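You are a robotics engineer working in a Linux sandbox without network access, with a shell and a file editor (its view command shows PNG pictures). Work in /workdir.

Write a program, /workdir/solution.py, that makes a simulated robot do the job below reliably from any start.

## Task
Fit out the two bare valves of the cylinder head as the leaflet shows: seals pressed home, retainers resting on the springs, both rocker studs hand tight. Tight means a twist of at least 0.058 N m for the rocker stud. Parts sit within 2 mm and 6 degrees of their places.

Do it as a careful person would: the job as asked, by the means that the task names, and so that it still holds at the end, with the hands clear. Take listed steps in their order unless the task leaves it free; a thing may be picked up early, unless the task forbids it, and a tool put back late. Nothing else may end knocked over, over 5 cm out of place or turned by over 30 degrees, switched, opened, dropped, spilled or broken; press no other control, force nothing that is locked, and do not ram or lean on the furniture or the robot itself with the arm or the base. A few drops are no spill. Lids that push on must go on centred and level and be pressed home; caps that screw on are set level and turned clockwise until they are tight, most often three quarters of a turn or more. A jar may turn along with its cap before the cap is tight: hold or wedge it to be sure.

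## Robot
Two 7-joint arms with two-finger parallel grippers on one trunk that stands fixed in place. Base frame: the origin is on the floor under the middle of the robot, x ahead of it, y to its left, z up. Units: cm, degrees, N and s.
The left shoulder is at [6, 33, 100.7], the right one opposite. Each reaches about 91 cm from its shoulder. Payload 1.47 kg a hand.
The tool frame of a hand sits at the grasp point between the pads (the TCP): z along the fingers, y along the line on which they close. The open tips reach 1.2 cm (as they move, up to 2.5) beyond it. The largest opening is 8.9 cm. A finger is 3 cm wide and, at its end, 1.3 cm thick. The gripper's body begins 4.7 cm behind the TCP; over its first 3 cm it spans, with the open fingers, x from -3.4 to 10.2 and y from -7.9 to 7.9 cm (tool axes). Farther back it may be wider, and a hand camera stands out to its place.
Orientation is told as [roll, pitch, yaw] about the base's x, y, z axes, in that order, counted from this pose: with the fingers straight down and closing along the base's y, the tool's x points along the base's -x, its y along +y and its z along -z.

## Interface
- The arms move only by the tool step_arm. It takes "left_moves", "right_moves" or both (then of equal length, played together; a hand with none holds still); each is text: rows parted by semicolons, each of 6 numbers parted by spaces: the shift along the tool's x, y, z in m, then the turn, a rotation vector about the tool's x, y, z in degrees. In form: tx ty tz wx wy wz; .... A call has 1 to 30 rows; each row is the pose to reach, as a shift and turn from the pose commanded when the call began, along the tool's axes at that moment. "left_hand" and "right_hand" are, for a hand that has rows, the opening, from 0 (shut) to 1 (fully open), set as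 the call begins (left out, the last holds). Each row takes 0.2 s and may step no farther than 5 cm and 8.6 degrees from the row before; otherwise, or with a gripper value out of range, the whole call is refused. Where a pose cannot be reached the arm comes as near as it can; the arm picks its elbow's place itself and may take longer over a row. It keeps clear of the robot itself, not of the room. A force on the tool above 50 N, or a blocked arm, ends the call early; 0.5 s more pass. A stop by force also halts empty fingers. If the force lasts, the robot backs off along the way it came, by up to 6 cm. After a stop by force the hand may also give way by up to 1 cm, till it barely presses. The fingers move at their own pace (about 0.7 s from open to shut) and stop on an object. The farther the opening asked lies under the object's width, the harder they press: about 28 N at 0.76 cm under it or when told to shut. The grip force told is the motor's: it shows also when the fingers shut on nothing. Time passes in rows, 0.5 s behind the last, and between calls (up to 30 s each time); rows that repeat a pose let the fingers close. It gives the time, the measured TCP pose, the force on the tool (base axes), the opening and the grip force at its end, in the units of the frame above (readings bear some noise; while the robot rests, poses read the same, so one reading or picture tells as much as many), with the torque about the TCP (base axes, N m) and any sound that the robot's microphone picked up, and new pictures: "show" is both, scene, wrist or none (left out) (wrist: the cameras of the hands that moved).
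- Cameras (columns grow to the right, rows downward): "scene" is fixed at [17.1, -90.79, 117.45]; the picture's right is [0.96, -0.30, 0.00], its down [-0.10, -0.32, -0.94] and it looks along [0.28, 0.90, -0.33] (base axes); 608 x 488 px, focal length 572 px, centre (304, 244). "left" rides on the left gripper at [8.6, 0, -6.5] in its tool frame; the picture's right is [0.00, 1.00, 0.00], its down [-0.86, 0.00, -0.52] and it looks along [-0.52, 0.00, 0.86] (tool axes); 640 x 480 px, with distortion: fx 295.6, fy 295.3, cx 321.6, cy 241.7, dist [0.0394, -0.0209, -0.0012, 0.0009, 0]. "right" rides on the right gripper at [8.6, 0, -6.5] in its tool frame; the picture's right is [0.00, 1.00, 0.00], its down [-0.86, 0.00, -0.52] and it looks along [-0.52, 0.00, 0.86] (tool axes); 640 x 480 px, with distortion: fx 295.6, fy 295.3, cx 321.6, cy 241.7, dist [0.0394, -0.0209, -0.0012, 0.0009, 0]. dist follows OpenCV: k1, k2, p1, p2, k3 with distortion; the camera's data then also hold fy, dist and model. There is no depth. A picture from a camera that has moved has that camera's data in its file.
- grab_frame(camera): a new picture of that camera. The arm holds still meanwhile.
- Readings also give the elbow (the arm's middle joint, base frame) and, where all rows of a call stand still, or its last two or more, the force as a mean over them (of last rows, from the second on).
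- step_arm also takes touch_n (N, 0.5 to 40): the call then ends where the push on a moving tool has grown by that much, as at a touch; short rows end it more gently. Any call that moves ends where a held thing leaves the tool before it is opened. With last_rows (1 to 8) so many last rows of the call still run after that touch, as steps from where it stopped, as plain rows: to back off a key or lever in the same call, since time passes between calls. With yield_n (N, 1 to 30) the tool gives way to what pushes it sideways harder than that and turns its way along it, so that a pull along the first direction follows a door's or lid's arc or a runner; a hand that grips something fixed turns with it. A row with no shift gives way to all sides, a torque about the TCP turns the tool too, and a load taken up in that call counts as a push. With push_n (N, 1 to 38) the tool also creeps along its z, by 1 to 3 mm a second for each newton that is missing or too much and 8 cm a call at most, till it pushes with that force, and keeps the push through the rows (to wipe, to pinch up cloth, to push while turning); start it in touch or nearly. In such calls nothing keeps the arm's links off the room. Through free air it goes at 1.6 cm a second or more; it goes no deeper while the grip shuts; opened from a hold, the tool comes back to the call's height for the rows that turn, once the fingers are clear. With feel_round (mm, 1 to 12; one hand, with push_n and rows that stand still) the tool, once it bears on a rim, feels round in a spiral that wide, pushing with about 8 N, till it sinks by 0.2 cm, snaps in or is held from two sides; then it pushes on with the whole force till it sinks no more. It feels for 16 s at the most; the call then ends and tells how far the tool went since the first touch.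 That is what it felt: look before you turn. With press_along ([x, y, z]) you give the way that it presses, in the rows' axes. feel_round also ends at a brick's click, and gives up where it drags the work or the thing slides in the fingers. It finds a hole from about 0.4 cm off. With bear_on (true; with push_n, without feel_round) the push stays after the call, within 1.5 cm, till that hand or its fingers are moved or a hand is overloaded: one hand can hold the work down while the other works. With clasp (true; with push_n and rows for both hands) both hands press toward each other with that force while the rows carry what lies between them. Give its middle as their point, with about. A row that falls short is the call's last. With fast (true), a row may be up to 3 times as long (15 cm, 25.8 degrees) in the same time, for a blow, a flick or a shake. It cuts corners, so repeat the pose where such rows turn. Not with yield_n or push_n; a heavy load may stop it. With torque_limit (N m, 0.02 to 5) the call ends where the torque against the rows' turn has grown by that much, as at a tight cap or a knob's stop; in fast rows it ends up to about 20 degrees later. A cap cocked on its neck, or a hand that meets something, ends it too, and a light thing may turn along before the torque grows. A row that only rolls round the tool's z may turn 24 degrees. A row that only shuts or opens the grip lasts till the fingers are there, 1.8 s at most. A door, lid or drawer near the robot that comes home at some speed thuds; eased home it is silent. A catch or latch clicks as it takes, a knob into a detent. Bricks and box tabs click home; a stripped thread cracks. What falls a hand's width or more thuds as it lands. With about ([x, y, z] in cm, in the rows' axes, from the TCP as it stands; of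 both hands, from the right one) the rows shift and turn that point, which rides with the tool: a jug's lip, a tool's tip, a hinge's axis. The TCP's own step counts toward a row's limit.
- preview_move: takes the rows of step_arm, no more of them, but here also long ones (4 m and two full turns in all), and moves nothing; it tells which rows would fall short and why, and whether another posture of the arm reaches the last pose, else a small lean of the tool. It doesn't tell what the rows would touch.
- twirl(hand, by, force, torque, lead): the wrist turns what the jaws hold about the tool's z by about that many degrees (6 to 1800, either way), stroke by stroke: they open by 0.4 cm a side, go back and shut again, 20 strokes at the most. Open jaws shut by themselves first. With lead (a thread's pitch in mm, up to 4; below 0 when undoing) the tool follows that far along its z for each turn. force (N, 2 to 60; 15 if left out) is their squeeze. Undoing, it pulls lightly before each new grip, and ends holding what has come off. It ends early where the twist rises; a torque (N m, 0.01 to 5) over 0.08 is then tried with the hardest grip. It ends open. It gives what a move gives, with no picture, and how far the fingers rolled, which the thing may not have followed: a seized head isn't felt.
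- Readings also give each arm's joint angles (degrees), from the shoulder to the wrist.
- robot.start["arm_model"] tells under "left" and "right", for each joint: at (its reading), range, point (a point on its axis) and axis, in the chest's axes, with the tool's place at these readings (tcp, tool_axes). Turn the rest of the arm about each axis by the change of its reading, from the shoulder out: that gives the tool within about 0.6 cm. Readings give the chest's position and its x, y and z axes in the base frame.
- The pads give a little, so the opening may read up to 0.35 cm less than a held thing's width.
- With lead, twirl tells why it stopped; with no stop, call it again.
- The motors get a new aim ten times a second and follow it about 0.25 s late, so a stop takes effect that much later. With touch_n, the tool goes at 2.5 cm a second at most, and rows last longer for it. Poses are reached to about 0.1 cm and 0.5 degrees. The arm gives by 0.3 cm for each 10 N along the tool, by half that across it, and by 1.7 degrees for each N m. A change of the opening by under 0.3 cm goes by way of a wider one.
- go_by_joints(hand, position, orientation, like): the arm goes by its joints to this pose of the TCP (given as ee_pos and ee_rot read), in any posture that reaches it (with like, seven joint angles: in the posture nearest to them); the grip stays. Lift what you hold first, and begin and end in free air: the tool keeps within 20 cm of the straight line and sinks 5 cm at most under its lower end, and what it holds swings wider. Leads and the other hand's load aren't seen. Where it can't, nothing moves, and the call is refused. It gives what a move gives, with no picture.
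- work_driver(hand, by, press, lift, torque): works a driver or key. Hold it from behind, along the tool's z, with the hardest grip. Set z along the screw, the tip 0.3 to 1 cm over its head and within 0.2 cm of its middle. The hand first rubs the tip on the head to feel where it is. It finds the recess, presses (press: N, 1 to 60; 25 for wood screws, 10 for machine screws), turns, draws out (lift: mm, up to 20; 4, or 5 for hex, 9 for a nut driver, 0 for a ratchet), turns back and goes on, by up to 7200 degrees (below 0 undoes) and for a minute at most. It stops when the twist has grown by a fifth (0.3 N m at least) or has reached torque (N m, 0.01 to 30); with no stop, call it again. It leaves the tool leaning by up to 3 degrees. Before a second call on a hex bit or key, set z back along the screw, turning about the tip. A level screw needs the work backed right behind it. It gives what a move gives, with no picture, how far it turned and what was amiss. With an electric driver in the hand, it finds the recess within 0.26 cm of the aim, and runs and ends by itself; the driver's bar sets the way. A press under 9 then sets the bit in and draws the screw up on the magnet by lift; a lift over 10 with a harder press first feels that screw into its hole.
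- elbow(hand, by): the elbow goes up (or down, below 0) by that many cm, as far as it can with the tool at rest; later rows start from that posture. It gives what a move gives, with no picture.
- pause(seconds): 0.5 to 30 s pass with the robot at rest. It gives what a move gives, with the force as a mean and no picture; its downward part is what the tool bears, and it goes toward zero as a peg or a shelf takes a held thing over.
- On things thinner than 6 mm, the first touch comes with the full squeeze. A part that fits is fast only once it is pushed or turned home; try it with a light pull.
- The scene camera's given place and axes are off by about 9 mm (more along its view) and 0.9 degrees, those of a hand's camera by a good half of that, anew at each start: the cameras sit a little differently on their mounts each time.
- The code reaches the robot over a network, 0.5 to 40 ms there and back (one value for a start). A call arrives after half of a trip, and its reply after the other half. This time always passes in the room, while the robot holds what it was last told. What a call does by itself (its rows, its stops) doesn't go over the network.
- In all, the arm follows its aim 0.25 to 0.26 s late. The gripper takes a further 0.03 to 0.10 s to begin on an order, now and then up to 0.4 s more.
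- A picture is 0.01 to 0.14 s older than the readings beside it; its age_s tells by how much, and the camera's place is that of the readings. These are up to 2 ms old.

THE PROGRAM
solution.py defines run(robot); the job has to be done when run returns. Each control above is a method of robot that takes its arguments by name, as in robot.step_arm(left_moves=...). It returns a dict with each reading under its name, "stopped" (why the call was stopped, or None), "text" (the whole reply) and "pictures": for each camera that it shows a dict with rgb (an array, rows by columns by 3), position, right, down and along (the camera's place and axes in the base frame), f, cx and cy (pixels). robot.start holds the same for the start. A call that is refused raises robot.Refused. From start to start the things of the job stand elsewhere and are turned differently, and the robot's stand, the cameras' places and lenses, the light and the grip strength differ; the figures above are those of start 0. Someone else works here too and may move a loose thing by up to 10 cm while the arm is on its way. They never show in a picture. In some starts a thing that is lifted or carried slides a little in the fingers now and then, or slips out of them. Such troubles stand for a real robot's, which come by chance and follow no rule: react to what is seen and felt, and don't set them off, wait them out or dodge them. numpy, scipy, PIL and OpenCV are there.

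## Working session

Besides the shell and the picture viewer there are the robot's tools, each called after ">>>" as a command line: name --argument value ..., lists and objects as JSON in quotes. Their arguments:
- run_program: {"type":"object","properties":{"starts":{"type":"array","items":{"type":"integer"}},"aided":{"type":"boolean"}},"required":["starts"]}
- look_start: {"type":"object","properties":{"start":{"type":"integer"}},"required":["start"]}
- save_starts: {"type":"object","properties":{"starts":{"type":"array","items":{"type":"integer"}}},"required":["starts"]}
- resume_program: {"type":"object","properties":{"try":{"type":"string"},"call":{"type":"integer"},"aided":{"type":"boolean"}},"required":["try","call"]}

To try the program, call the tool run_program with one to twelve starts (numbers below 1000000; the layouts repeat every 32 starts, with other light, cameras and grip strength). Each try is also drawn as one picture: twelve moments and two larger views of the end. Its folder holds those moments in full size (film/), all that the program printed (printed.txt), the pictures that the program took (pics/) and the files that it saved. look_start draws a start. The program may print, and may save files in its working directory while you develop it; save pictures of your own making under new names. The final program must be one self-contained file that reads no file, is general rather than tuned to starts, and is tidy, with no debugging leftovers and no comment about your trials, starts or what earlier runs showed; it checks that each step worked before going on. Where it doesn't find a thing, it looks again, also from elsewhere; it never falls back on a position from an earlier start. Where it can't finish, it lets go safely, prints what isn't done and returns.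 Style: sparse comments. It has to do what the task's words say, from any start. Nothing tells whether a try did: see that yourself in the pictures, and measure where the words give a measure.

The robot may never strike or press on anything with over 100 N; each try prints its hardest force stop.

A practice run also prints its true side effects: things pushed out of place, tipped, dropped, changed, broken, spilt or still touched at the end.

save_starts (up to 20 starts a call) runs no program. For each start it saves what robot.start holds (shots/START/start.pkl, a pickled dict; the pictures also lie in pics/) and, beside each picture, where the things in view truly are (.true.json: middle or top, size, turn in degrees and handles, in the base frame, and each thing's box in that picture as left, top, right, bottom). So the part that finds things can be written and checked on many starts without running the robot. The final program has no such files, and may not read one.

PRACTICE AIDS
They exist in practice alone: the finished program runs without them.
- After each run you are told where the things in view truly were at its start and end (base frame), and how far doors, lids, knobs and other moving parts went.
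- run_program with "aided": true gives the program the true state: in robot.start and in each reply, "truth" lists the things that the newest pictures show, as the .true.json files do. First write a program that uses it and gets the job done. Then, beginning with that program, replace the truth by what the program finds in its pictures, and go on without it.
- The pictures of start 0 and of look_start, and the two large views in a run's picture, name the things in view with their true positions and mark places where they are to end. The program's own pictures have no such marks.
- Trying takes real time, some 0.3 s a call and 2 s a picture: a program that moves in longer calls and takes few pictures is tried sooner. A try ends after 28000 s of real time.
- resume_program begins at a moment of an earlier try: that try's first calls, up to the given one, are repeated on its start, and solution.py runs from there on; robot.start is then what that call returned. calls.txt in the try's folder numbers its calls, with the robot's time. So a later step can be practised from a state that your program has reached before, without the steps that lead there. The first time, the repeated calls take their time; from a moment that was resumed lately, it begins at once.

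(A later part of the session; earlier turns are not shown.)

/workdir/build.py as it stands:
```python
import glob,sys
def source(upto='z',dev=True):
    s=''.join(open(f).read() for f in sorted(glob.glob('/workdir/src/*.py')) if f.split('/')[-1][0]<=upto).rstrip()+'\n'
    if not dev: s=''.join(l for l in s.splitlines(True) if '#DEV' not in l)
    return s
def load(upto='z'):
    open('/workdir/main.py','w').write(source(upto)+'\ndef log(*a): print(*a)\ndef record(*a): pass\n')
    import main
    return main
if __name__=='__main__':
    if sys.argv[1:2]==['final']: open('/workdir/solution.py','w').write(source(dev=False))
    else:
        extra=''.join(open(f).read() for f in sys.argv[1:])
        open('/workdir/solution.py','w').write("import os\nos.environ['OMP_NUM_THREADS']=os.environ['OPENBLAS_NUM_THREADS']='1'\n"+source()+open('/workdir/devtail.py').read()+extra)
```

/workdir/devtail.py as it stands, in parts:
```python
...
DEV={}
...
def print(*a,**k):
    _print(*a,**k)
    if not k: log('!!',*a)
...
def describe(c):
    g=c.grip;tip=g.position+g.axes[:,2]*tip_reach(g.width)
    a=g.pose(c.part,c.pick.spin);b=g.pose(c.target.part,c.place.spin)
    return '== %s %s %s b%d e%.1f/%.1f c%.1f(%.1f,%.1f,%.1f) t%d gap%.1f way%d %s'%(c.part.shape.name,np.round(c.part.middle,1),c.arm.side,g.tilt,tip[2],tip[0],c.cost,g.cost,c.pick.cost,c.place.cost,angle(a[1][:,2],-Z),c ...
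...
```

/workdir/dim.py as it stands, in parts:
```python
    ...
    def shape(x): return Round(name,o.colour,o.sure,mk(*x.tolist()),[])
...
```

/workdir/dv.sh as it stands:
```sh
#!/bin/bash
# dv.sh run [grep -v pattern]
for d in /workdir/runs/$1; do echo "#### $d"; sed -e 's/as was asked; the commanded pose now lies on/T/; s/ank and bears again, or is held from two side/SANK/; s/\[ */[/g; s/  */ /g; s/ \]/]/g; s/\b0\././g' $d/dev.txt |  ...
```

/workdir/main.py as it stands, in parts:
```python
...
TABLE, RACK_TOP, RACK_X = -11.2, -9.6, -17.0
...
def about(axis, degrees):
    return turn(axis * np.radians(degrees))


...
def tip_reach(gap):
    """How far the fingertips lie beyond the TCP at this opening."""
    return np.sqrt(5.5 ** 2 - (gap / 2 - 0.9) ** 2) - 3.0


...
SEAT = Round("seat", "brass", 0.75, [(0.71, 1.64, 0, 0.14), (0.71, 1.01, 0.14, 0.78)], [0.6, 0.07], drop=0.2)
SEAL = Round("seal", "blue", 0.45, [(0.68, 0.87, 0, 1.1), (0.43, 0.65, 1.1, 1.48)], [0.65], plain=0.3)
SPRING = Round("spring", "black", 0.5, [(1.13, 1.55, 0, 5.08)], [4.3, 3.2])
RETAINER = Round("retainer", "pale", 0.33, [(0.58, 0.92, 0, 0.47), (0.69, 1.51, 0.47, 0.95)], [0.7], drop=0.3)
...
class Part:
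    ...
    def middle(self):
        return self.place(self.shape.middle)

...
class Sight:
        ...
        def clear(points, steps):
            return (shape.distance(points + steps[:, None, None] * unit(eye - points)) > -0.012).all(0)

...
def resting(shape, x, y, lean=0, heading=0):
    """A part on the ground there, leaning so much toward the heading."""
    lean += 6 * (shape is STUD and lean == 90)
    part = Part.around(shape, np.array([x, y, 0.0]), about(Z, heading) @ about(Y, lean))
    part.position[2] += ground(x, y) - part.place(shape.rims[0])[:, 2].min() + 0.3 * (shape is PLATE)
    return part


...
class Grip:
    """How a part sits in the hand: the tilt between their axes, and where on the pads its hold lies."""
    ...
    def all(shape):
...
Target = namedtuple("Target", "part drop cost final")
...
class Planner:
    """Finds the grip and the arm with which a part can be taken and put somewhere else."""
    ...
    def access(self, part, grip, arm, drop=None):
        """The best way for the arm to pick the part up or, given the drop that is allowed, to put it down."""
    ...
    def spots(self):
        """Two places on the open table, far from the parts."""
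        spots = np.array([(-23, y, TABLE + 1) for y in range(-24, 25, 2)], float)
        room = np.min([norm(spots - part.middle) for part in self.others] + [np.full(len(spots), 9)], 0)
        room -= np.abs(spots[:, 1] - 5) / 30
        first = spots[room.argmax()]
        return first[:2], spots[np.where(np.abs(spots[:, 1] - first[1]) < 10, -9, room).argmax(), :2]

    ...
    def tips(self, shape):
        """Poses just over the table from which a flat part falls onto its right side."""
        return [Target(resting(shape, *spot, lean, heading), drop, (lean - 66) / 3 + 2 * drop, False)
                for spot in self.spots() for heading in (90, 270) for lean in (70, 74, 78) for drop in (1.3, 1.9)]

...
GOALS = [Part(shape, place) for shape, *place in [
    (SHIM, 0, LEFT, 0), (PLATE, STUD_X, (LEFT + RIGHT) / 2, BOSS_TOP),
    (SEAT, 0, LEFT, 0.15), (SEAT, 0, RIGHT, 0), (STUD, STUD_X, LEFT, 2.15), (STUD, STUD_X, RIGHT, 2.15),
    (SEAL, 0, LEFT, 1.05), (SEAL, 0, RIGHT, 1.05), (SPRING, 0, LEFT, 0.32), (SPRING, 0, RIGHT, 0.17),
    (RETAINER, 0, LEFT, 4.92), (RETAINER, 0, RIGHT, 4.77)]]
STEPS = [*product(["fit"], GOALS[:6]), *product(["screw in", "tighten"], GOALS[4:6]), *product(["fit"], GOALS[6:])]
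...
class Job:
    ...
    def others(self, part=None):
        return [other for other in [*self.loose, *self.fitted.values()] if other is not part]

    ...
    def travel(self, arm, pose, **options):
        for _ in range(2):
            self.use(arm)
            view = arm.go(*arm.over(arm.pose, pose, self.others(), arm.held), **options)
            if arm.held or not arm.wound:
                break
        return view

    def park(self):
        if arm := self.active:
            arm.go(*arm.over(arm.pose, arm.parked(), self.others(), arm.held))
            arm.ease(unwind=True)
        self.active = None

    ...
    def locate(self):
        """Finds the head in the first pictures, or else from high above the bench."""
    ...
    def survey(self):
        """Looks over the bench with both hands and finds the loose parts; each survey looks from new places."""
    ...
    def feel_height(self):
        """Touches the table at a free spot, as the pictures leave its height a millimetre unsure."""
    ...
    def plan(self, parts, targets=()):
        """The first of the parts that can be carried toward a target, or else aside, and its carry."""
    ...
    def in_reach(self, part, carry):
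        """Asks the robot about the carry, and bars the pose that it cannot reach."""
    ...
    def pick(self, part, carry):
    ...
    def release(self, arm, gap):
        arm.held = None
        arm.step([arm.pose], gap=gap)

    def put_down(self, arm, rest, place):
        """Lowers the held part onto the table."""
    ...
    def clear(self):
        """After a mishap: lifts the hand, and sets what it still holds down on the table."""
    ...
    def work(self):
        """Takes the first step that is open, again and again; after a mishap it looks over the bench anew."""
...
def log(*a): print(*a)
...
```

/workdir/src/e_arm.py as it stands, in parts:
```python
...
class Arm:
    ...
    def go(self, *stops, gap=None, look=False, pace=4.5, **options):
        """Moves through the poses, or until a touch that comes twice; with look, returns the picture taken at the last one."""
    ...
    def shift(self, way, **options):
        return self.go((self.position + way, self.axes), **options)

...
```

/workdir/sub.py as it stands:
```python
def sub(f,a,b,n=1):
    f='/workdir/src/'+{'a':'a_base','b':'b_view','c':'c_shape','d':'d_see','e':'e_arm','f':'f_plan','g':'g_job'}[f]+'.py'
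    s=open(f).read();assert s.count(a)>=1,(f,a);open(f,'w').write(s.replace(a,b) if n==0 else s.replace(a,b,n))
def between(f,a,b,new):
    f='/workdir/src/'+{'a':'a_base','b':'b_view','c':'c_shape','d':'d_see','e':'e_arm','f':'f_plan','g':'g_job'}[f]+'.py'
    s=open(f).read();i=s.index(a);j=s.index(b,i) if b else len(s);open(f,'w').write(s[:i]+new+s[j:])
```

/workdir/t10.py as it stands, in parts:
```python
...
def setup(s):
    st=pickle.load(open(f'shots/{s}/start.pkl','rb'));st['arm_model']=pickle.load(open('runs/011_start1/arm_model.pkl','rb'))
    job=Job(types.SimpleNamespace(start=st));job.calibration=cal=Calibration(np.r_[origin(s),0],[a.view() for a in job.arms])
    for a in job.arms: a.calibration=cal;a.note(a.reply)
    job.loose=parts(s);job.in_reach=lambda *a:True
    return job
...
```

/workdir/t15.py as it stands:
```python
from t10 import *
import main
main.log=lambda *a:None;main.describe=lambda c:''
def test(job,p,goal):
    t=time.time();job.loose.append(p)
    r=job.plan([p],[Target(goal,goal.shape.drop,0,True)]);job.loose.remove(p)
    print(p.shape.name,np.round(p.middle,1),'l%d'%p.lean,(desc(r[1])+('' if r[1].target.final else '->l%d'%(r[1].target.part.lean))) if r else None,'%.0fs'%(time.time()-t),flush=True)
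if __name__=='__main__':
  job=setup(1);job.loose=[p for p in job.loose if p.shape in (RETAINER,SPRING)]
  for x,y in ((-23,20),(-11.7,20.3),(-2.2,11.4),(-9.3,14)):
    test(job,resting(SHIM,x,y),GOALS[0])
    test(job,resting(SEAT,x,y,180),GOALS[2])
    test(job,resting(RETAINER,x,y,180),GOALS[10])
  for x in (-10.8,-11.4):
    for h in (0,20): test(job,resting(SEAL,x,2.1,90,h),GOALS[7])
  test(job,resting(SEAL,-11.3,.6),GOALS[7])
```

```bash
cd /workdir; cat > t16.py <<'EOF'
from t15 import *
job=setup(1);job.loose=[p for p in job.loose if p.shape in (RETAINER,SPRING)]
sh=RETAINER
p=resting(sh,-23,20,180);P=Planner(job.arms,job.loose,None)
for g in [g for g in Grip.all(sh) if g.tilt>130]:
    a=[P.access(p,g,a) for a in job.arms]
    if any(a):
        tip=g.position+g.axes[:,2]*tip_reach(g.width)
        print(g.tilt,round(g.cost,1),np.round(tip,2),[bool(x) for x in a],[[(round(t.part.lean),t.drop) for t in P.tips(sh) if P.access(t.part,g,arm,t.drop)][:3] for arm in job.arms])
EOF
python3 t16.py
```

```text
148 3.5 [-1.23  0.    0.12] [True, True] [[], []]
148 3.6 [-1.22  0.    0.11] [True, True] [[], []]
142 3.6 [-1.16  0.   -0.01] [False, True] [[], []]
142 3.8 [-1.15  0.   -0.02] [False, True] [[], []]
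148 4.7 [-1.16  0.    0.01] [True, True] [[], []]
142 4.8 [-1.08  0.   -0.11] [False, True] [[], []]
148 6.2 [-0.81  0.    0.11] [True, True] [[], []]
142 7.2 [-0.71  0.   -0.02] [True, True] [[(78, 1.9)], [(74, 1.9), (78, 1.9)]]
142 7.4 [-0.7   0.   -0.02] [True, True] [[(78, 1.9)], [(74, 1.9), (78, 1.9)]]
148 7.6 [-0.78  0.    0.06] [True, True] [[], []]
```

```bash
cd /workdir; python3 -c "
from sub import *
sub('f','for spot in self.spots() for heading in (90, 270) for lean in (70, 74, 78) for drop in (1.3, 1.9)]','for spot in self.spots() for heading in range(45, 360, 45) for lean, drop in ((72, 1.3), (72, 1.8), (76, 1.3))]')
sub('f','(-23, y, TABLE + 1)','(-24, y, TABLE + 1)')
import build;build.load()"; python3 t16.py;python3 t15.py 2>&1 | grep -v -E "seal|shim"
cat > x5.py <<'EOF'

DEV['skip']=6.5
def flips(robot):
    job=Job(robot);job.locate();job.survey();job.feel_height()
    if any(p.shape is SEAL and p.middle[0]>-9.3 and p.middle[2]<-9 for p in job.loose):
        STEPS[:]=[s for s in STEPS if s[1].shape is SEAL]
        return job.work()
    for k in (2,10,3,11):
        goal=GOALS[k]
        part,carry=job.plan([p for p in job.loose if p.shape is goal.shape and abs(p.middle[0]+17)<1],[Target(goal,0,0,True)]);arm=carry.arm
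        job.pick(part,carry)
        spot=np.array([-11.5 if k%2 else -23,part.middle[1],0])
        pos=arm.position+spot-arm.load.middle
        job.travel(arm,(pos,arm.axes));job.travel(arm,(pos-(2*X+3*Z if k%2 else 3*Z),about(X,100)@arm.axes)) if 0 else None
        arm.go((pos+2*Z*0,arm.axes))
        job.release(arm,arm.gap+1)
    job.survey()
    STEPS[:]=[s for s in STEPS if s[1].shape in (SEAT,RETAINER)]
    job.work()
DEV['main']=flips
EOF
```

```text
148 3.5 [-1.23  0.    0.12] [True, True] [[], []]
148 3.6 [-1.22  0.    0.11] [True, True] [[], []]
142 3.6 [-1.16  0.   -0.01] [False, True] [[(76, 1.3), (76, 1.3), (76, 1.3)], [(76, 1.3), (76, 1.3), (76, 1.3)]]
142 3.8 [-1.15  0.   -0.02] [False, True] [[(76, 1.3), (76, 1.3), (76, 1.3)], [(76, 1.3), (76, 1.3), (76, 1.3)]]
148 4.7 [-1.16  0.    0.01] [True, True] [[], []]
142 4.8 [-1.08  0.   -0.11] [False, True] [[(76, 1.3), (76, 1.3), (76, 1.3)], [(76, 1.3), (76, 1.3), (76, 1.3)]]
148 6.2 [-0.81  0.    0.11] [True, True] [[], []]
142 7.2 [-0.71  0.   -0.02] [True, True] [[(72, 1.8), (76, 1.3), (72, 1.8)], [(72, 1.8), (76, 1.3), (72, 1.8)]]
142 7.4 [-0.7   0.   -0.02] [True, True] [[(72, 1.8), (76, 1.3), (72, 1.8)], [(72, 1.8), (76, 1.3), (72, 1.8)]]
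148 7.6 [-0.78  0.    0.06] [True, True] [[], []]
seat [-23.   20.  -10.8] l180 seatR b142 e-0.2/-1.1 c11.5(1.4,1.4,2.5) t38->l76 12s
retainer [-23.   20.  -10.7] l180 retaR b142 e-0.0/-1.2 c14.1(3.6,1.5,2.8) t38->l76 6s
seat [-11.7  20.3 -10.8] l180 seatR b142 e-0.2/-1.1 c11.9(1.4,1.8,2.5) t38->l76 10s
retainer [-11.7  20.3 -10.7] l180 retaR b142 e-0.0/-1.2 c14.6(3.6,2.0,2.8) t38->l76 4s
seat [-2.2 11.4  0.4] l180 seatL b135 e-0.7/-0.6 c17.2(6.7,2.8,2.8) t45->l72 1s
retainer [-2.2 11.4  0.5] l180 None 1s
seat [ -9.3  14.  -10.8] l180 seatR b142 e-0.2/-0.4 c13.6(3.6,2.4,2.8) t38->l72 3s
retainer [ -9.3  14.  -10.7] l180 None 1s
```

```bash
cd /workdir; cat > x5.py <<'EOF'

DEV['skip']=3.5
def flips(robot):
    job=Job(robot);job.locate();job.survey();job.feel_height()
    if any(p.shape is SEAL and p.middle[0]>-9.3 and p.middle[2]<-9 for p in job.loose):
        STEPS[:]=[s for s in STEPS if s[1].shape is SEAL]
        job.work();return job.park()
    for k in (2,10):
        sh=GOALS[k].shape
        for part in [p for p in job.loose if p.shape is sh][:1+(k==2)]:
          try:
            P=Planner(job.arms,job.others(part),job.active)
            T=[Target(resting(sh,*P.spots()[0],lean,h),2.5,(125-lean)/3,False) for h in range(45,360,45) for lean in (108,115,122)]
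            carry=P.carry(part,T);log(describe(carry));job.in_reach(part,carry)
            job.pick(part,carry);job.put_down(carry.arm,carry.target.part,carry.place)
          except Trouble as t: print(t);job.clear()
    job.survey()
    log([(t['name'][-8:],np.round(np.array(t['centre'])-DEV['origin'],1).tolist(),t['tilt']) for t in job.active.reply['truth'] if 'seat' in t['name'] or 'retainer' in t['name']])
    log([(p.shape.name,np.round(p.middle,1).tolist(),round(p.lean)) for p in job.loose if p.shape in(SEAT,RETAINER)])
    for it in range(7):
      try:
        L=[p for p in job.loose if p.shape in (SEAT,RETAINER) and p.lean>110]
        if not L: break
        for p in L:
            if c:=job.plan([p]):
                job.pick(*c);job.put_down(c[1].arm,c[1].target.part,c[1].place)
                v=job.active.shift(3*Z,look=True);log('TIPPED',[(t['name'][-8:],np.round(np.array(t['centre'])-DEV['origin'],1).tolist(),t['tilt']) for t in job.active.reply['truth'] if p.shape.name in t['name']])
            else: log('no plan',p.shape.name,np.round(p.middle,1))
      except Trouble as t: print(t);job.clear()
      job.survey()
      log([(p.shape.name,np.round(p.middle,1).tolist(),round(p.lean)) for p in job.loose if p.shape in(SEAT,RETAINER)])
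    job.park()
DEV['main']=flips
EOF
python3 build.py x5.py
```

```text
(no output)
```

>>> run_program --starts '[5,15,26,33,39,42]' --aided true

```text
start 5: the program ran to its end; ended at 306 s after 110 calls; force stops 0; side effects: none; picture: runs/026_start5/film.png
truly, at the start (base frame, cm): brass spring seat middle [43.5, 27.2, 76.0], turned 90.0 degrees; black valve spring middle [50.3, 33.1, 75.5], turned -60.0 degrees; silver spring retainer middle [43.5, 1.1, 75.8], turned 90.0 degrees; brass spring seat middle [42.7, 20.5, 75.6], turned 85.0 degrees; black valve spring middle [35.4, -9.4, 74.5], turned 93.0 degrees; silver spring retainer middle [43.5, -3.5, 75.8], turned 90.0 degrees; red spring shim middle [43.5, 32.0, 75.7], turned 90.0 degrees; black guide plate middle [44.7, -16.3, 76.4], turned -91.0 degrees; blue stem seal middle [51.4, 6.6, 73.7], turned -85.0 degrees; rocker stud middle [35.0, -1.8, 75.9], turned -3.0 degrees; blue stem seal middle [37.3, 5.9, 73.7], turned -103.0 degrees; rocker stud middle [36.0, -18.0, 75.9], turned -62.0 degrees; white mailer right inner wall middle [47.5, 61.6, 73.1], turned to -0.0 degrees (shut 90.0, open 0.0)
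truly, at the end (base frame, cm): brass spring seat middle [43.5, 27.2, 76.0], turned 90.0 degrees; black valve spring middle [50.3, 33.1, 75.5], turned -60.0 degrees; silver spring retainer middle [43.5, 1.1, 75.8], turned 90.0 degrees; brass spring seat middle [42.7, 20.5, 75.6], turned 85.0 degrees; black valve spring middle [35.4, -9.4, 74.5], turned 93.0 degrees; silver spring retainer middle [43.5, -3.5, 75.8], turned 90.0 degrees; red spring shim middle [43.5, 32.0, 75.7], turned 90.0 degrees; black guide plate middle [44.7, -16.3, 76.4], turned -91.0 degrees; blue stem seal middle [60.5, 9.2, 86.0], turned 55.0 degrees; rocker stud middle [35.0, -1.8, 75.9], turned -3.0 degrees; blue stem seal middle [60.5, 14.0, 86.0], turned 159.0 degrees; rocker stud middle [36.0, -18.0, 75.9], turned -62.0 degrees; black cover nut middle [55.7, -62.3, 82.7], turned -90.0 degrees; black cover nut middle [59.2, -62.3, 82.7], turned -90.0 degrees; gold pump cover middle [57.5, -58.0, 81.4], turned -90.0 degrees; black cover nut middle [57.5, -53.4, 82.7], turned -90.0 degrees
truly, parts that move: white mailer right inner wall turns from 90 (shut) to 0 (open) degrees: -0 at the start, -0 to -0 on the way, -0 at the end; white mailer right front ear turns from 90 (shut) to 0 (open) degrees: -0 at the start, -0 to -0 on the way, -0 at the end; white mailer right outer wall turns from 90 (shut) to 0 (open) degrees: -0 at the start, -0 to -0 on the way, -0 at the end; white mailer right wall top turns from 90 (shut) to 0 (open) degrees: -0 at the start, -0 to -0 on the way, -0 at the end; white mailer right back ear turns from 90 (shut) to 0 (open) degrees: 0 at the start, 0 to 0 on the way, 0 at the end; white mailer back wall turns from 90 (shut) to 0 (open) degrees: -0 at the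 start, -0 to -0 on the way, -0 at the end
the seal slipped from the fingers

start 15: the program ran to its end; ended at 321 s after 106 calls; force stops 0; side effects: none; picture: runs/026_start15/film.png
truly, at the start (base frame, cm): brass spring seat middle [38.5, 12.2, 76.0], turned 90.0 degrees; black valve spring middle [29.5, -23.0, 75.5], turned -78.0 degrees; silver spring retainer middle [38.7, -11.8, 75.1], turned 90.0 degrees; brass spring seat middle [39.3, 4.0, 75.3], turned 91.0 degrees; black valve spring middle [43.2, -24.5, 75.5], turned 68.0 degrees; silver spring retainer middle [38.5, -18.5, 75.8], turned 90.0 degrees; red spring shim middle [38.5, 17.0, 75.7], turned 90.0 degrees; black guide plate middle [39.3, -32.2, 76.4], turned -90.0 degrees; blue stem seal middle [29.7, 10.9, 73.7], turned 124.0 degrees; rocker stud middle [31.5, -14.9, 75.9], turned 140.0 degrees; blue stem seal middle [47.7, -1.4, 74.1], turned -66.0 degrees; rocker stud middle [43.7, -12.3, 75.9], turned -117.0 degrees; valve gear leaflet middle [83.1, -8.4, 98.3], turned -90.0 degrees; green stem seal box middle [57.5, 42.5, 73.9], turned -95.0 degrees; white mailer right inner wall middle [42.5, 46.6, 73.1], turned to -0.0 degrees (shut 90.0, open 0.0)
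truly, at the end (base frame, cm): brass spring seat middle [38.5, 12.2, 76.0], turned 90.0 degrees; black valve spring middle [29.5, -23.0, 75.5], turned -78.0 degrees; silver spring retainer middle [38.7, -11.8, 75.1], turned 90.0 degrees; brass spring seat middle [39.3, 4.0, 75.3], turned 91.0 degrees; black valve spring middle [43.2, -24.5, 75.5], turned 68.0 degrees; silver spring retainer middle [38.5, -18.5, 75.8], turned 90.0 degrees; red spring shim middle [38.5, 17.0, 75.7], turned 90.0 degrees; black guide plate middle [39.3, -32.2, 76.4], turned -90.0 degrees; blue stem seal middle [55.5, -1.0, 86.0], turned -138.0 degrees; rocker stud middle [31.5, -14.9, 75.9], turned 140.0 degrees; blue stem seal middle [55.5, -5.8, 86.0], turned 165.0 degrees; rocker stud middle [43.7, -12.3, 75.9], turned -117.0 degrees; black cover nut middle [52.5, -68.4, 82.7], turned -90.0 degrees; gold pump cover middle [52.5, -72.9, 81.4], turned -90.0 degrees; blue gear housing middle [52.5, -72.9, 79.2], turned -90.0 degrees; white mailer front wall middle [34.2, 65.0, 73.1], turned to 0.0 degrees (shut 90.0, open 0.0)
truly, parts that move: white mailer right inner wall turns from 90 (shut) to 0 (open) degrees: -0 at the start, -0 to -0 on the way, -0 at the end; white mailer front wall turns from 90 (shut) to 0 (open) degrees: 0 at the start, 0 to 0 on the way, 0 at the end; white mailer left front ear turns from 90 (shut) to 0 (open) degrees: -0 at the start, -0 to -0 on the way, -0 at the end; white mailer left outer wall turns from 90 (shut) to 0 (open) degrees: -0 at the start, -0 to -0 on the way, -0 at the end; white mailer right wall top turns from 90 (shut) to 0 (open) degrees: -0 at the start, -0 to -0 on the way, -0 at the end; white mailer right outer wall turns from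 90 (shut) to 0 (open) degrees: -0 at the start, -0 to -0 on the way, -0 at the end

start 26: the program ran to its end; ended at 552 s after 174 calls; force stops 1, the hardest at 50 N; side effects: none; picture: runs/026_start26/film.png
truly, at the start (base frame, cm): brass spring seat middle [43.5, 7.2, 76.0], turned 90.0 degrees; black valve spring middle [36.9, -1.2, 75.5], turned 101.0 degrees; silver spring retainer middle [43.6, -17.2, 75.4], turned 87.0 degrees; brass spring seat middle [43.6, 0.0, 75.7], turned 87.0 degrees; black valve spring middle [50.1, 14.4, 75.5], turned 3.0 degrees; silver spring retainer middle [43.5, -23.5, 75.8], turned 90.0 degrees; red spring shim middle [43.5, 12.0, 75.7], turned 90.0 degrees; black guide plate middle [44.3, -37.2, 76.4], turned -90.0 degrees; blue stem seal middle [38.8, -10.7, 73.7], turned -82.0 degrees; rocker stud middle [35.3, -28.5, 75.9], turned 157.0 degrees; blue stem seal middle [52.6, -11.9, 73.9], turned -69.0 degrees; rocker stud middle [48.2, -13.4, 75.9], turned 92.0 degrees
truly, at the end (base frame, cm): brass spring seat middle [43.5, 7.2, 76.0], turned 90.0 degrees; black valve spring middle [36.9, -1.2, 75.5], turned 101.0 degrees; silver spring retainer middle [43.6, -17.2, 75.4], turned 87.0 degrees; brass spring seat middle [43.6, 0.0, 75.7], turned 87.0 degrees; black valve spring middle [50.1, 14.4, 75.5], turned 3.0 degrees; silver spring retainer middle [43.5, -23.5, 75.8], turned 90.0 degrees; red spring shim middle [43.5, 12.0, 75.7], turned 90.0 degrees; black guide plate middle [44.3, -37.2, 76.4], turned -90.0 degrees; blue stem seal middle [60.5, -6.0, 86.0], turned -121.0 degrees; rocker stud middle [35.3, -28.5, 75.9], turned 157.0 degrees; blue stem seal middle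 [51.7, -12.2, 73.9], turned -40.0 degrees; rocker stud middle [36.5, -10.0, 75.9], turned -28.0 degrees; black cover nut middle [57.5, -73.4, 82.7], turned -90.0 degrees; white mailer left front ear middle [39.3, 70.3, 73.1], turned to -0.0 degrees (shut 90.0, open 0.0); white mailer front wall middle [39.2, 60.0, 73.1], turned to 0.0 degrees (shut 90.0, open 0.0); black cover nut middle [55.8, -82.3, 82.7], turned -90.0 degrees
truly, parts that move: white mailer left front ear turns from 90 (shut) to 0 (open) degrees: -0 at the start, -0 to -0 on the way, -0 at the end; white mailer front wall turns from 90 (shut) to 0 (open) degrees: 0 at the start, 0 to 0 on the way, 0 at the end; white mailer left outer wall turns from 90 (shut) to 0 (open) degrees: -0 at the start, -0 to -0 on the way, -0 at the end; white mailer right inner wall turns from 90 (shut) to 0 (open) degrees: -0 at the start, -0 to -0 on the way, -0 at the end; white mailer right wall top turns from 90 (shut) to 0 (open) degrees: -0 at the start, -0 to -0 on the way, -0 at the end; white mailer right outer wall turns from 90 (shut) to 0 (open) degrees: -0 at the start, -0 to -0 on the way, -0 at the end; white mailer right front ear turns from 90 (shut) to 0 (open) degrees: -0 at the start, -0 to -0 on the way, -0 at the end

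start 33: the program ran to its end; ended at 139 s after 45 calls; force stops 0; side effects: head seat is still touched; picture: runs/026_start33/film.png
truly, at the start (base frame, cm): brass spring seat middle [33.5, 27.2, 76.0], turned 90.0 degrees; black valve spring middle [24.8, -6.5, 75.5], turned -36.0 degrees; silver spring retainer middle [33.5, 1.1, 75.8], turned 90.0 degrees; brass spring seat middle [33.5, 22.6, 76.0], turned 90.0 degrees; black valve spring middle [40.6, 33.7, 75.5], turned 78.0 degrees; silver spring retainer middle [33.6, -9.9, 75.1], turned 99.0 degrees; red spring shim middle [33.5, 32.0, 75.7], turned 90.0 degrees; black guide plate middle [34.3, -17.2, 76.4], turned -90.0 degrees; blue stem seal middle [39.0, -1.9, 73.7], turned 42.0 degrees; rocker stud middle [37.4, 17.6, 75.9], turned -65.0 degrees; blue stem seal middle [26.8, -13.8, 73.7], turned -54.0 degrees; rocker stud middle [39.2, -17.3, 75.9], turned 2.0 degrees; valve gear leaflet middle [77.7, 5.8, 98.3], turned -89.0 degrees; white mailer right inner wall middle [37.5, 61.6, 73.1], turned to -0.0 degrees (shut 90.0, open 0.0); white mailer right wall top middle [37.5, 65.0, 73.1], turned to -0.0 degrees (shut 90.0, open 0.0); green stem seal box middle [52.5, 57.5, 73.9], turned -95.0 degrees
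truly, at the end (base frame, cm): brass spring seat middle [27.3, 21.2, 81.8], turned 151.0 degrees; black valve spring middle [24.8, -6.5, 75.5], turned -36.0 degrees; silver spring retainer middle [33.5, 1.1, 75.8], turned 90.0 degrees; brass spring seat middle [27.3, 10.6, 73.4], turned -147.0 degrees; black valve spring middle [40.6, 33.7, 75.5], turned 78.0 degrees; silver spring retainer middle [33.6, -9.9, 75.1], turned 99.0 degrees; red spring shim middle [33.5, 32.0, 75.7], turned 90.0 degrees; black guide plate middle [34.3, -17.2, 76.4], turned -90.0 degrees; blue stem seal middle [39.0, -1.9, 73.7], turned 42.0 degrees; rocker stud middle [37.4, 17.6, 75.9], turned -65.0 degrees; blue stem seal middle [26.8, -13.8, 73.7], turned -54.0 degrees; rocker stud middle [39.2, -17.3, 75.9], turned 2.0 degrees; white mailer right inner wall middle [37.5, 61.6, 73.1], turned to -0.0 degrees (shut 90.0, open 0.0); white mailer right back ear middle [45.7, 69.7, 73.1], turned to 0.0 degrees (shut 90.0, open 0.0); white mailer back wall middle [45.8, 80.0, 73.1], turned to -0.0 degrees (shut 90.0, open 0.0); green stem seal box middle [52.5, 57.5, 73.9], turned -95.0 degrees
truly, parts that move: white mailer right inner wall turns from 90 (shut) to 0 (open) degrees: -0 at the start, -0 to -0 on the way, -0 at the end; white mailer right wall top turns from 90 (shut) to 0 (open) degrees: -0 at the start, -0 to -0 on the way, -0 at the end; white mailer right outer wall turns from 90 (shut) to 0 (open) degrees: -0 at the start, -0 to -0 on the way, -0 at the end; white mailer right back ear turns from 90 (shut) to 0 (open) degrees: 0 at the start, 0 to 0 on the way, 0 at the end; white mailer right front ear turns from 90 (shut) to 0 (open) degrees: -0 at the start, -0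 to -0 on the way, -0 at the end; white mailer back wall turns from 90 (shut) to 0 (open) degrees: -0 at the start, -0 to -0 on the way, -0 at the end
the right arm was held up: out of reach
Traceback (most recent call last):
  File "solution.py", line 1781, in flips
    job.pick(part,carry);job.put_down(carry.arm,carry.target.part,carry.place)
                         ~~~~~~~~~~~~^^^^^^^^^^^^^^^^^^^^^^^^^^^^^^^^^^^^^^^^^
  File "solution.py", line 1434, in put_down
    self.travel(arm, (position + 4 * Z, axes))
    ~~~~~~~~~~~^^^^^^^^^^^^^^^^^^^^^^^^^^^^^^^
  File "solution.py", line 1217, in travel
    view = arm.go(*arm.over(arm.pose, pose, self.others(), arm.held), **options)
  File "solution.py", line 844, in go
    raise Trouble(f"the {self.side} arm was held up: {self.stopped or 'out of reach'}")
<run_path>.Trouble: the right arm was held up: out of reach

During handling of the above exception, another exception occurred:

Traceback (most recent call last):
  File "solution.py", line 1764, in run
    try: (DEV.get('main') or _run)(r)
         ~~~~~~~~~~~~~~~~~~~~~~~~~^^^
  File "solution.py", line 1782, in flips
    except Trouble as t: print(t);job.clear()
                                  ~~~~~~~~~^^
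  File "solution.py", line 1559, in clear
    arm.shift(Z * np.clip(12 - arm.position[2], 0.1, 7), touch_n=8)
    ~~~~~~~~~^^^^^^^^^^^^^^^^^^^^^^^^^^^^^^^^^^^^^^^^^^^^^^^^^^^^^^
  File "solution.py", line 853, in shift
    return self.go((self.position + way, self.axes), **options)
           ~~~~~~~^^^^^^^^^^^^^^^^^^^^^^^^^^^^^^^^^^^^^^^^^^^^^
  File "solution.py", line 844, in go
    raise Trouble(f"the {self.side} arm was held up: {self.stopped or 'out of reach'}")
<run_path>.Trouble: the right arm was held up: out of reach

start 39: the program ran to its end; ended at 224 s after 74 calls; force stops 0; side effects: head retainer is still touched; picture: runs/026_start39/film.png
truly, at the start (base frame, cm): brass spring seat middle [38.5, 27.2, 76.0], turned 90.0 degrees; black valve spring middle [31.6, 38.0, 75.5], turned 153.0 degrees; silver spring retainer middle [38.5, 1.1, 75.8], turned 90.0 degrees; brass spring seat middle [38.5, 22.6, 76.0], turned 90.0 degrees; black valve spring middle [44.1, 10.4, 75.5], turned 72.0 degrees; silver spring retainer middle [38.5, -3.5, 75.8], turned 90.0 degrees; red spring shim middle [38.5, 32.0, 75.7], turned 90.0 degrees; black guide plate middle [39.3, -17.2, 76.4], turned -90.0 degrees; blue stem seal middle [35.8, 16.1, 75.3], turned 125.0 degrees; rocker stud middle [35.4, -25.6, 75.9], turned 90.0 degrees; blue stem seal middle [32.2, 12.2, 73.7], turned -81.0 degrees; rocker stud middle [33.4, -5.2, 75.9], turned -78.0 degrees; valve gear leaflet middle [82.6, 5.7, 98.3], turned -90.0 degrees; yellow nut driver middle [59.5, -42.0, 80.4], turned -90.0 degrees
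truly, at the end (base frame, cm): brass spring seat middle [31.8, 23.8, 73.4], turned 153.0 degrees; black valve spring middle [31.6, 38.0, 75.5], turned 153.0 degrees; silver spring retainer middle [38.5, 1.1, 75.8], turned 90.0 degrees; brass spring seat middle [32.0, 5.0, 73.4], turned -122.0 degrees; black valve spring middle [44.1, 10.4, 75.5], turned 72.0 degrees; silver spring retainer middle [31.5, -14.0, 75.8], turned -74.0 degrees; red spring shim middle [38.5, 32.0, 75.7], turned 90.0 degrees; black guide plate middle [39.3, -17.2, 76.4], turned -90.0 degrees; blue stem seal middle [35.8, 16.1, 75.3], turned 125.0 degrees; rocker stud middle [35.4, -25.6, 75.9], turned 90.0 degrees; blue stem seal middle [32.2, 12.2, 73.7], turned -81.0 degrees; rocker stud middle [33.4, -5.2, 75.9], turned -78.0 degrees; black cover nut middle [50.7, -62.3, 82.7], turned -90.0 degrees; gold pump cover middle [52.5, -58.0, 81.4], turned -90.0 degrees; blue gear housing middle [52.5, -58.0, 79.2], turned -90.0 degrees; scrap tray middle [42.5, -77.0, 74.4], turned -90.0 degrees
truly, parts that move: white mailer right front ear turns from 90 (shut) to 0 (open) degrees: -0 at the start, -0 to -0 on the way, -0 at the end; white mailer right outer wall turns from 90 (shut) to 0 (open) degrees: -0 at the start, -0 to -0 on the way, -0 at the end; white mailer right wall top turns from 90 (shut) to 0 (open) degrees: -0 at the start, -0 to -0 on the way, -0 at the end; white mailer right inner wall turns from 90 (shut) to 0 (open) degrees: -0 at the start, -0 to -0 on the way, -0 at the end; white mailer right lid wing turns from 90 (shut) to 0 (open) degrees: 0 at the start, 0 to 0 on the way, 0 at the end
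the left arm was held up: out of reach
Traceback (most recent call last):
  File "solution.py", line 1781, in flips
    job.pick(part,carry);job.put_down(carry.arm,carry.target.part,carry.place)
                         ~~~~~~~~~~~~^^^^^^^^^^^^^^^^^^^^^^^^^^^^^^^^^^^^^^^^^
  File "solution.py", line 1437, in put_down
    arm.go((position + 0.8 * Z, axes), (position - 0.5 * Z, axes), touch_n=2)
    ~~~~~~^^^^^^^^^^^^^^^^^^^^^^^^^^^^^^^^^^^^^^^^^^^^^^^^^^^^^^^^^^^^^^^^^^^
  File "solution.py", line 844, in go
    raise Trouble(f"the {self.side} arm was held up: {self.stopped or 'out of reach'}")
<run_path>.Trouble: the left arm was held up: out of reach

During handling of the above exception, another exception occurred:

Traceback (most recent call last):
  File "solution.py", line 1764, in run
    try: (DEV.get('main') or _run)(r)
         ~~~~~~~~~~~~~~~~~~~~~~~~~^^^
  File "solution.py", line 1782, in flips
    except Trouble as t: print(t);job.clear()
                                  ~~~~~~~~~^^
  File "solution.py", line 1565, in clear
    arm.shift(Z * (TABLE - arm.position[2]), touch_n=3)
    ~~~~~~~~~^^^^^^^^^^^^^^^^^^^^^^^^^^^^^^^^^^^^^^^^^^
  File "solution.py", line 853, in shift
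    return self.go((self.position + way, self.axes), **options)
           ~~~~~~~^^^^^^^^^^^^^^^^^^^^^^^^^^^^^^^^^^^^^^^^^^^^^
  File "solution.py", line 844, in go
    raise Trouble(f"the {self.side} arm was held up: {self.stopped or 'out of reach'}")
<run_path>.Trouble: the left arm was held up: out of reach

start 42: the program ran to its end; ended at 593 s after 195 calls; force stops 0; side effects: head seat is still touched; picture: runs/026_start42/film.png
truly, at the start (base frame, cm): brass spring seat middle [53.5, 7.2, 76.0], turned 90.0 degrees; black valve spring middle [46.9, -24.0, 75.5], turned -159.0 degrees; silver spring retainer middle [53.5, -18.9, 75.8], turned 90.0 degrees; brass spring seat middle [53.5, 2.6, 76.0], turned 90.0 degrees; black valve spring middle [44.4, -16.1, 75.5], turned 104.0 degrees; silver spring retainer middle [53.1, -25.4, 75.1], turned 92.0 degrees; red spring shim middle [53.5, 12.0, 75.7], turned 90.0 degrees; black guide plate middle [54.3, -37.2, 76.4], turned -90.0 degrees; blue stem seal middle [46.2, 14.9, 73.7], turned -176.0 degrees; rocker stud middle [48.6, -32.9, 75.9], turned -103.0 degrees; blue stem seal middle [57.7, -23.7, 73.7], turned 171.0 degrees; rocker stud middle [59.0, -16.8, 75.9], turned -18.0 degrees
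truly, at the end (base frame, cm): black valve spring middle [46.9, -24.0, 75.5], turned -159.0 degrees; silver spring retainer middle [47.2, -30.6, 73.5], turned 79.0 degrees; brass spring seat middle [46.8, -6.0, 77.5], turned -134.0 degrees; black valve spring middle [44.4, -16.1, 75.5], turned 104.0 degrees; silver spring retainer middle [52.8, -25.9, 75.1], turned 94.0 degrees; red spring shim middle [53.5, 12.0, 75.7], turned 90.0 degrees; black guide plate middle [54.3, -37.2, 76.4], turned -90.0 degrees; rocker stud middle [48.5, -32.9, 75.9], turned -103.0 degrees; blue stem seal middle [57.7, -23.7, 73.7], turned 171.0 degrees; rocker stud middle [59.0, -16.8, 75.9], turned -18.0 degrees
truly, parts that move: white mailer left front ear turns from 90 (shut) to 0 (open) degrees: -0 at the start, -0 to -0 on the way, -0 at the end; white mailer front wall turns from 90 (shut) to 0 (open) degrees: 0 at the start, 0 to 0 on the way, 0 at the end; white mailer left outer wall turns from 90 (shut) to 0 (open) degrees: -0 at the start, -0 to -0 on the way, -0 at the end; white mailer right front ear turns from 90 (shut) to 0 (open) degrees: -0 at the start, -0 to -0 on the way, -0 at the end; white mailer right inner wall turns from 90 (shut) to 0 (open) degrees: -0 at the start, -0 to -0 on the way, -0 at the end; white mailer right wall top turns from 90 (shut) to 0 (open) degrees: -0 at the start, -0 to -0 on the way, -0 at the end; white mailer right outer wall turns from 90 (shut) to 0 (open) degrees: -0 at the start, -0 to -0 on the way, -0 at the end
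the retainer slipped from the fingers
the retainer slipped from the fingers
the fingers missed the seat
a seat is not where it was
the left arm was held up: out of reach
Traceback (most recent call last):
  File "solution.py", line 1792, in flips
    job.pick(*c);job.put_down(c[1].arm,c[1].target.part,c[1].place)
                 ~~~~~~~~~~~~^^^^^^^^^^^^^^^^^^^^^^^^^^^^^^^^^^^^^^
  File "solution.py", line 1435, in put_down
    self.look_at_load(arm, (position + 2 * Z, axes))
    ~~~~~~~~~~~~~~~~~^^^^^^^^^^^^^^^^^^^^^^^^^^^^^^^
  File "solution.py", line 1313, in look_at_load
    view = arm.go(pose, look=True)
  File "solution.py", line 844, in go
    raise Trouble(f"the {self.side} arm was held up: {self.stopped or 'out of reach'}")
<run_path>.Trouble: the left arm was held up: out of reach

During handling of the above exception, another exception occurred:

Traceback (most recent call last):
  File "solution.py", line 1764, in run
    try: (DEV.get('main') or _run)(r)
         ~~~~~~~~~~~~~~~~~~~~~~~~~^^^
  File "solution.py", line 1795, in flips
    except Trouble as t: print(t);job.clear()
                                  ~~~~~~~~~^^
  File "solution.py", line 1565, in clear
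    arm.shift(Z * (TABLE - arm.position[2]), touch_n=3)
    ~~~~~~~~~^^^^^^^^^^^^^^^^^^^^^^^^^^^^^^^^^^^^^^^^^^
  File "solution.py", line 853, in shift
    return self.go((self.position + way, self.axes), **options)
           ~~~~~~~^^^^^^^^^^^^^^^^^^^^^^^^^^^^^^^^^^^^^^^^^^^^^
  File "solution.py", line 844, in go
    raise Trouble(f"the {self.side} arm was held up: {self.stopped or 'out of reach'}")
<run_path>.Trouble: the left arm was held up: out of reach
```

```bash
cd /workdir; ./dv.sh '026_start[125]*' 'survey|low|held|pick off' | cut -c1-150 | grep -v "^####.*ZZ" | head -90
```

```text
#### /workdir/runs/026_start15
 26 87 felt True 84.23 84.25
 27 88 plan == seal [-25.8 19.9 -10.4] right b0 e0.1/.0 c2.1(.6,.7,.5) t0 gap1.3 way2 
 31 100 pick seal h0 s1.05 d [-.03 .02 .] at [-25.84 19.93 -11.18] l0.3 ERR [-.04 .03 .06] l0
 36 106 grip 1.78/1.74 27.3 [.0, .6, .4]
 45 122 placed seal h11 s1.00 d [-. -.01 .02] at [-. 7.93 1.07] l0.7 ERR [-. -.06 .01] l0
 51 167 fish down [-1.15 -.02 -.05] True 30 left
 52 169 fish in [.08 -.02 -.02] False [-.1, -.1, -.7]
 53 170 fish grip 1.28 [-3.0, 1.6, 5.4]
 54 171 fish out [-3.03 -.08 .31] 1.25 (array([-10.7, 7.5, -10.]), 59, -63.0, array([-7.81504657, 7.56467081, -10.0632527]))
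 76 232 placed seal h1 s1.04 d [-.01 -.01 .02] at [-.01 7.96 1.07] l0.8 ERR [-.01 -.05 .01] l0
 76 232 plan == seal [-10.1 7.4 -10.3] right b122 e1.2/.0 c10.7(.9,2.0,.8) t32 gap1.3 way5 REST [-24. 4. -10.]
 78 265 pick seal h3 s1.08 d [-.08 -.01 .] at [-10.95 7.38 -10.36] l88.7 ERR [-.01 -.03 -.04] l90
 81 271 grip 1.70/1.74 27.7 [.5, 1.2, 1.3]
 86 281 put down [-.12 -.09 -.1] T [-.2 -.1 .24] l93
 88 283 plan == seal [-24.1 3.9 -10.3] right b-25 e-.2/-.7 c6.0(1.2,3.1,1.7) t65 gap1.3 way2 
 91 293 pick seal h6 s0.97 d [-.09 -.05 .] at [-23.69 3.33 -10.35] l88.8 ERR [-. -.04 -.04] l90
 96 299 grip 1.70/1.74 27.5 [-.6, -.3, -.2]
105 316 placed seal h6 s0.84 d [-.01 . -.04] at [-.02 3.22 1.01] l0.6 ERR [-.01 .02 -.05] l0
106 321 end real 537 cpu 114
#### /workdir/runs/026_start26
 22 65 felt True 84.26 84.34
 23 66 plan == seal [-21.7 3.3 -10.4] left b0 e0.1/.5 c2.0(.8,.8,.5) t0 gap1.3 way2 
 25 69 pick seal h0 s1.06 d [-.04 -.01 .] at [-21.75 3.27 -11.17] l0.3 ERR [-.05 -.02 .07] l0
 28 74 grip 1.77/1.74 27.7 [.4, -.3, .2]
 38 90 placed seal h6 s1.13 d [.01 .01 .] at [-.01 7.98 1.05] l1.7 ERR [.01 -.04 -.01] l0
 38 90 plan == stud [-12.4 .5 -8.3] left b0 e4.5/.0 c0.9(.0,.4,.0) t0 gap1.3 way2 REST [-24. 4. -8.]
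 40 122 pick stud h4 s0.59 d [-.03 -.02 -.01] at [-12.4 .51 -11.18] l0.2 ERR [-.09 -.09 .04] l0
 44 128 grip .95/.86 27.8 [.2, -.8, -.3]
 49 137 put down [.01 -.08 -.] T [-.1 -.01 .08] l0
 55 178 fish down [-.91 .01 -.09] True 30 left
 56 180 fish in [.31 .1 -.03] False [-.3, .6, -1.1]
 57 182 fish grip .0 [-.9, .9, 1.8]
 58 183 fish out [-2.91 -.39 .78] .0 (array([-8. , 2. , -10.3]), 88, -54.0, array([-7.93818253, 2.1243604 , -10.33568259]))
 77 229 placed seal h2 s1.06 d [-. -.01 .01] at [.01 7.95 1.06] l1.1 ERR [-. -.06 -.] l0
 84 274 fish down [-.92 .05 -.11] True 30 left
 85 276 fish in [.24 .06 -.09] False [.4, .0, .8]
 86 277 fish grip .0 [.6, .4, -.3]
 87 279 fish out [-3. -.34 .88] .0 (array([-8. , 1.9, -10.3]), 90, -53.0, array([-7.98359946, 1.96819583, -10.29504144]))
107 326 placed seal h4 s1.03 d [-.01 -. -.] at [.01 7.96 1.05] l1.5 ERR [-.01 -.05 -.01] l0
114 367 fish down [-.96 .11 -.09] True 30 left
115 369 fish in [.27 -.03 -.1] False [.2, -.1, -.4]
116 370 fish grip .02 [-6.3, -1.1, 9.7]
118 373 fish out [-2.94 -.39 .67] .02 (array([-7.9, 1.9, -10.3]), 97, -61.0, array([-8.01686284, 1.90470218, -10.19725839]))
139 424 placed seal h2 s1.03 d [. . -.01] at [.01 7.96 1.04] l0.8 ERR [. -.04 -.02] l0
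147 480 fish down [-.88 -.04 -.09] True 30 left
148 482 fish in [.18 -.15 -.05] False [.3, .0, -.4]
149 482 fish grip .0 [-4.5, -.6, 8.6]
151 485 fish out [-2.87 -.29 .7] .0 (array([-8.8, 1.8, -10.3]), 90, -40.0, array([-7.84220087, 1.98954043, -10.32426645]))
173 541 placed seal h3 s1.03 d [-.01 -.02 .] at [. 7.95 1.05] l1.3 ERR [-.01 -.06 -.01] l0
173 541 SKIP right seal
174 552 end real 1024 cpu 349
#### /workdir/runs/026_start5
 20 72 felt True 84.21 84.14
 21 73 plan == seal [-23.2 -.1 -10.4] left b0 e0.1/.0 c1.8(.6,.7,.5) t0 gap1.3 way2 
 23 76 pick seal h1 s1.05 d [-.04 .06 .] at [-23.25 -.05 -11.17] l0.1 ERR [-.05 .05 .07] l0
 27 82 grip 1.80/1.74 28.2 [.2, -.5, -.3]
 37 98 placed seal h10 s1.03 d [-.01 . .02] at [-. 7.97 1.07] l1.5 ERR [-.01 -.04 .01] l0
 37 98 plan == seal [-9.1 .6 -10.4] left b32 e0.9/.2 c13.4(8.0,2.4,1.1) t32 gap1.3 way5 REST [-24. 4. -10.]
 39 104 pick seal h3 s1.05 d [-.06 .01 .] at [-9.12 .59 -11.17] l0.4 ERR [-.02 -.01 .07] l0
 42 109 grip 1.36/1.74 27.9 [-1.4, .8, 2.5]
 44 113 !! the seal slipped from the fingers
 62 156 placed seal h1 s1.02 d [-.01 -.01 -.] at [. 7.96 1.05] l1.0 ERR [-.01 -.05 -.01] l0
 68 191 fish down [-.9 -.06 -.07] True 30 left
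 69 193 fish in [.22 -.02 .02] False [-.3, -.4, .1]
 70 194 fish grip 1.66 [-.7, .4, .6]
 71 196 fish out [-2.77 -.01 .27] 1.66 (array([-11.5, .3, -10.2]), 1, -35.0, array([-8.45877685, .43666891, -10.41710449]))
 91 243 placed seal h4 s0.98 d [-.02 .03 .01] at [-. 7.98 1.06] l1.3 ERR [-.02 -.02 -.] l0
 91 243 plan == seal [-11.5 .4 -10.4] right b-6 e0.2/.1 c4.1(.7,2.2,1.2) t5 gap1.3 way2 
 94 270 pick seal h1 s1.07 d [.04 -.01 .01] at [-11.46 .34 -11.15] l0.0 ERR [.04 -.06 .09] l0
 98 276 grip 1.80/1.74 28.2 [1.1, 1.2, 2.4]
108 301 placed seal h8 s1.07 d [-. -.01 .02] at [-. 3.22 1.07] l1.4 ERR [-. . .01] l0
110 306 end real 464 cpu 69
```

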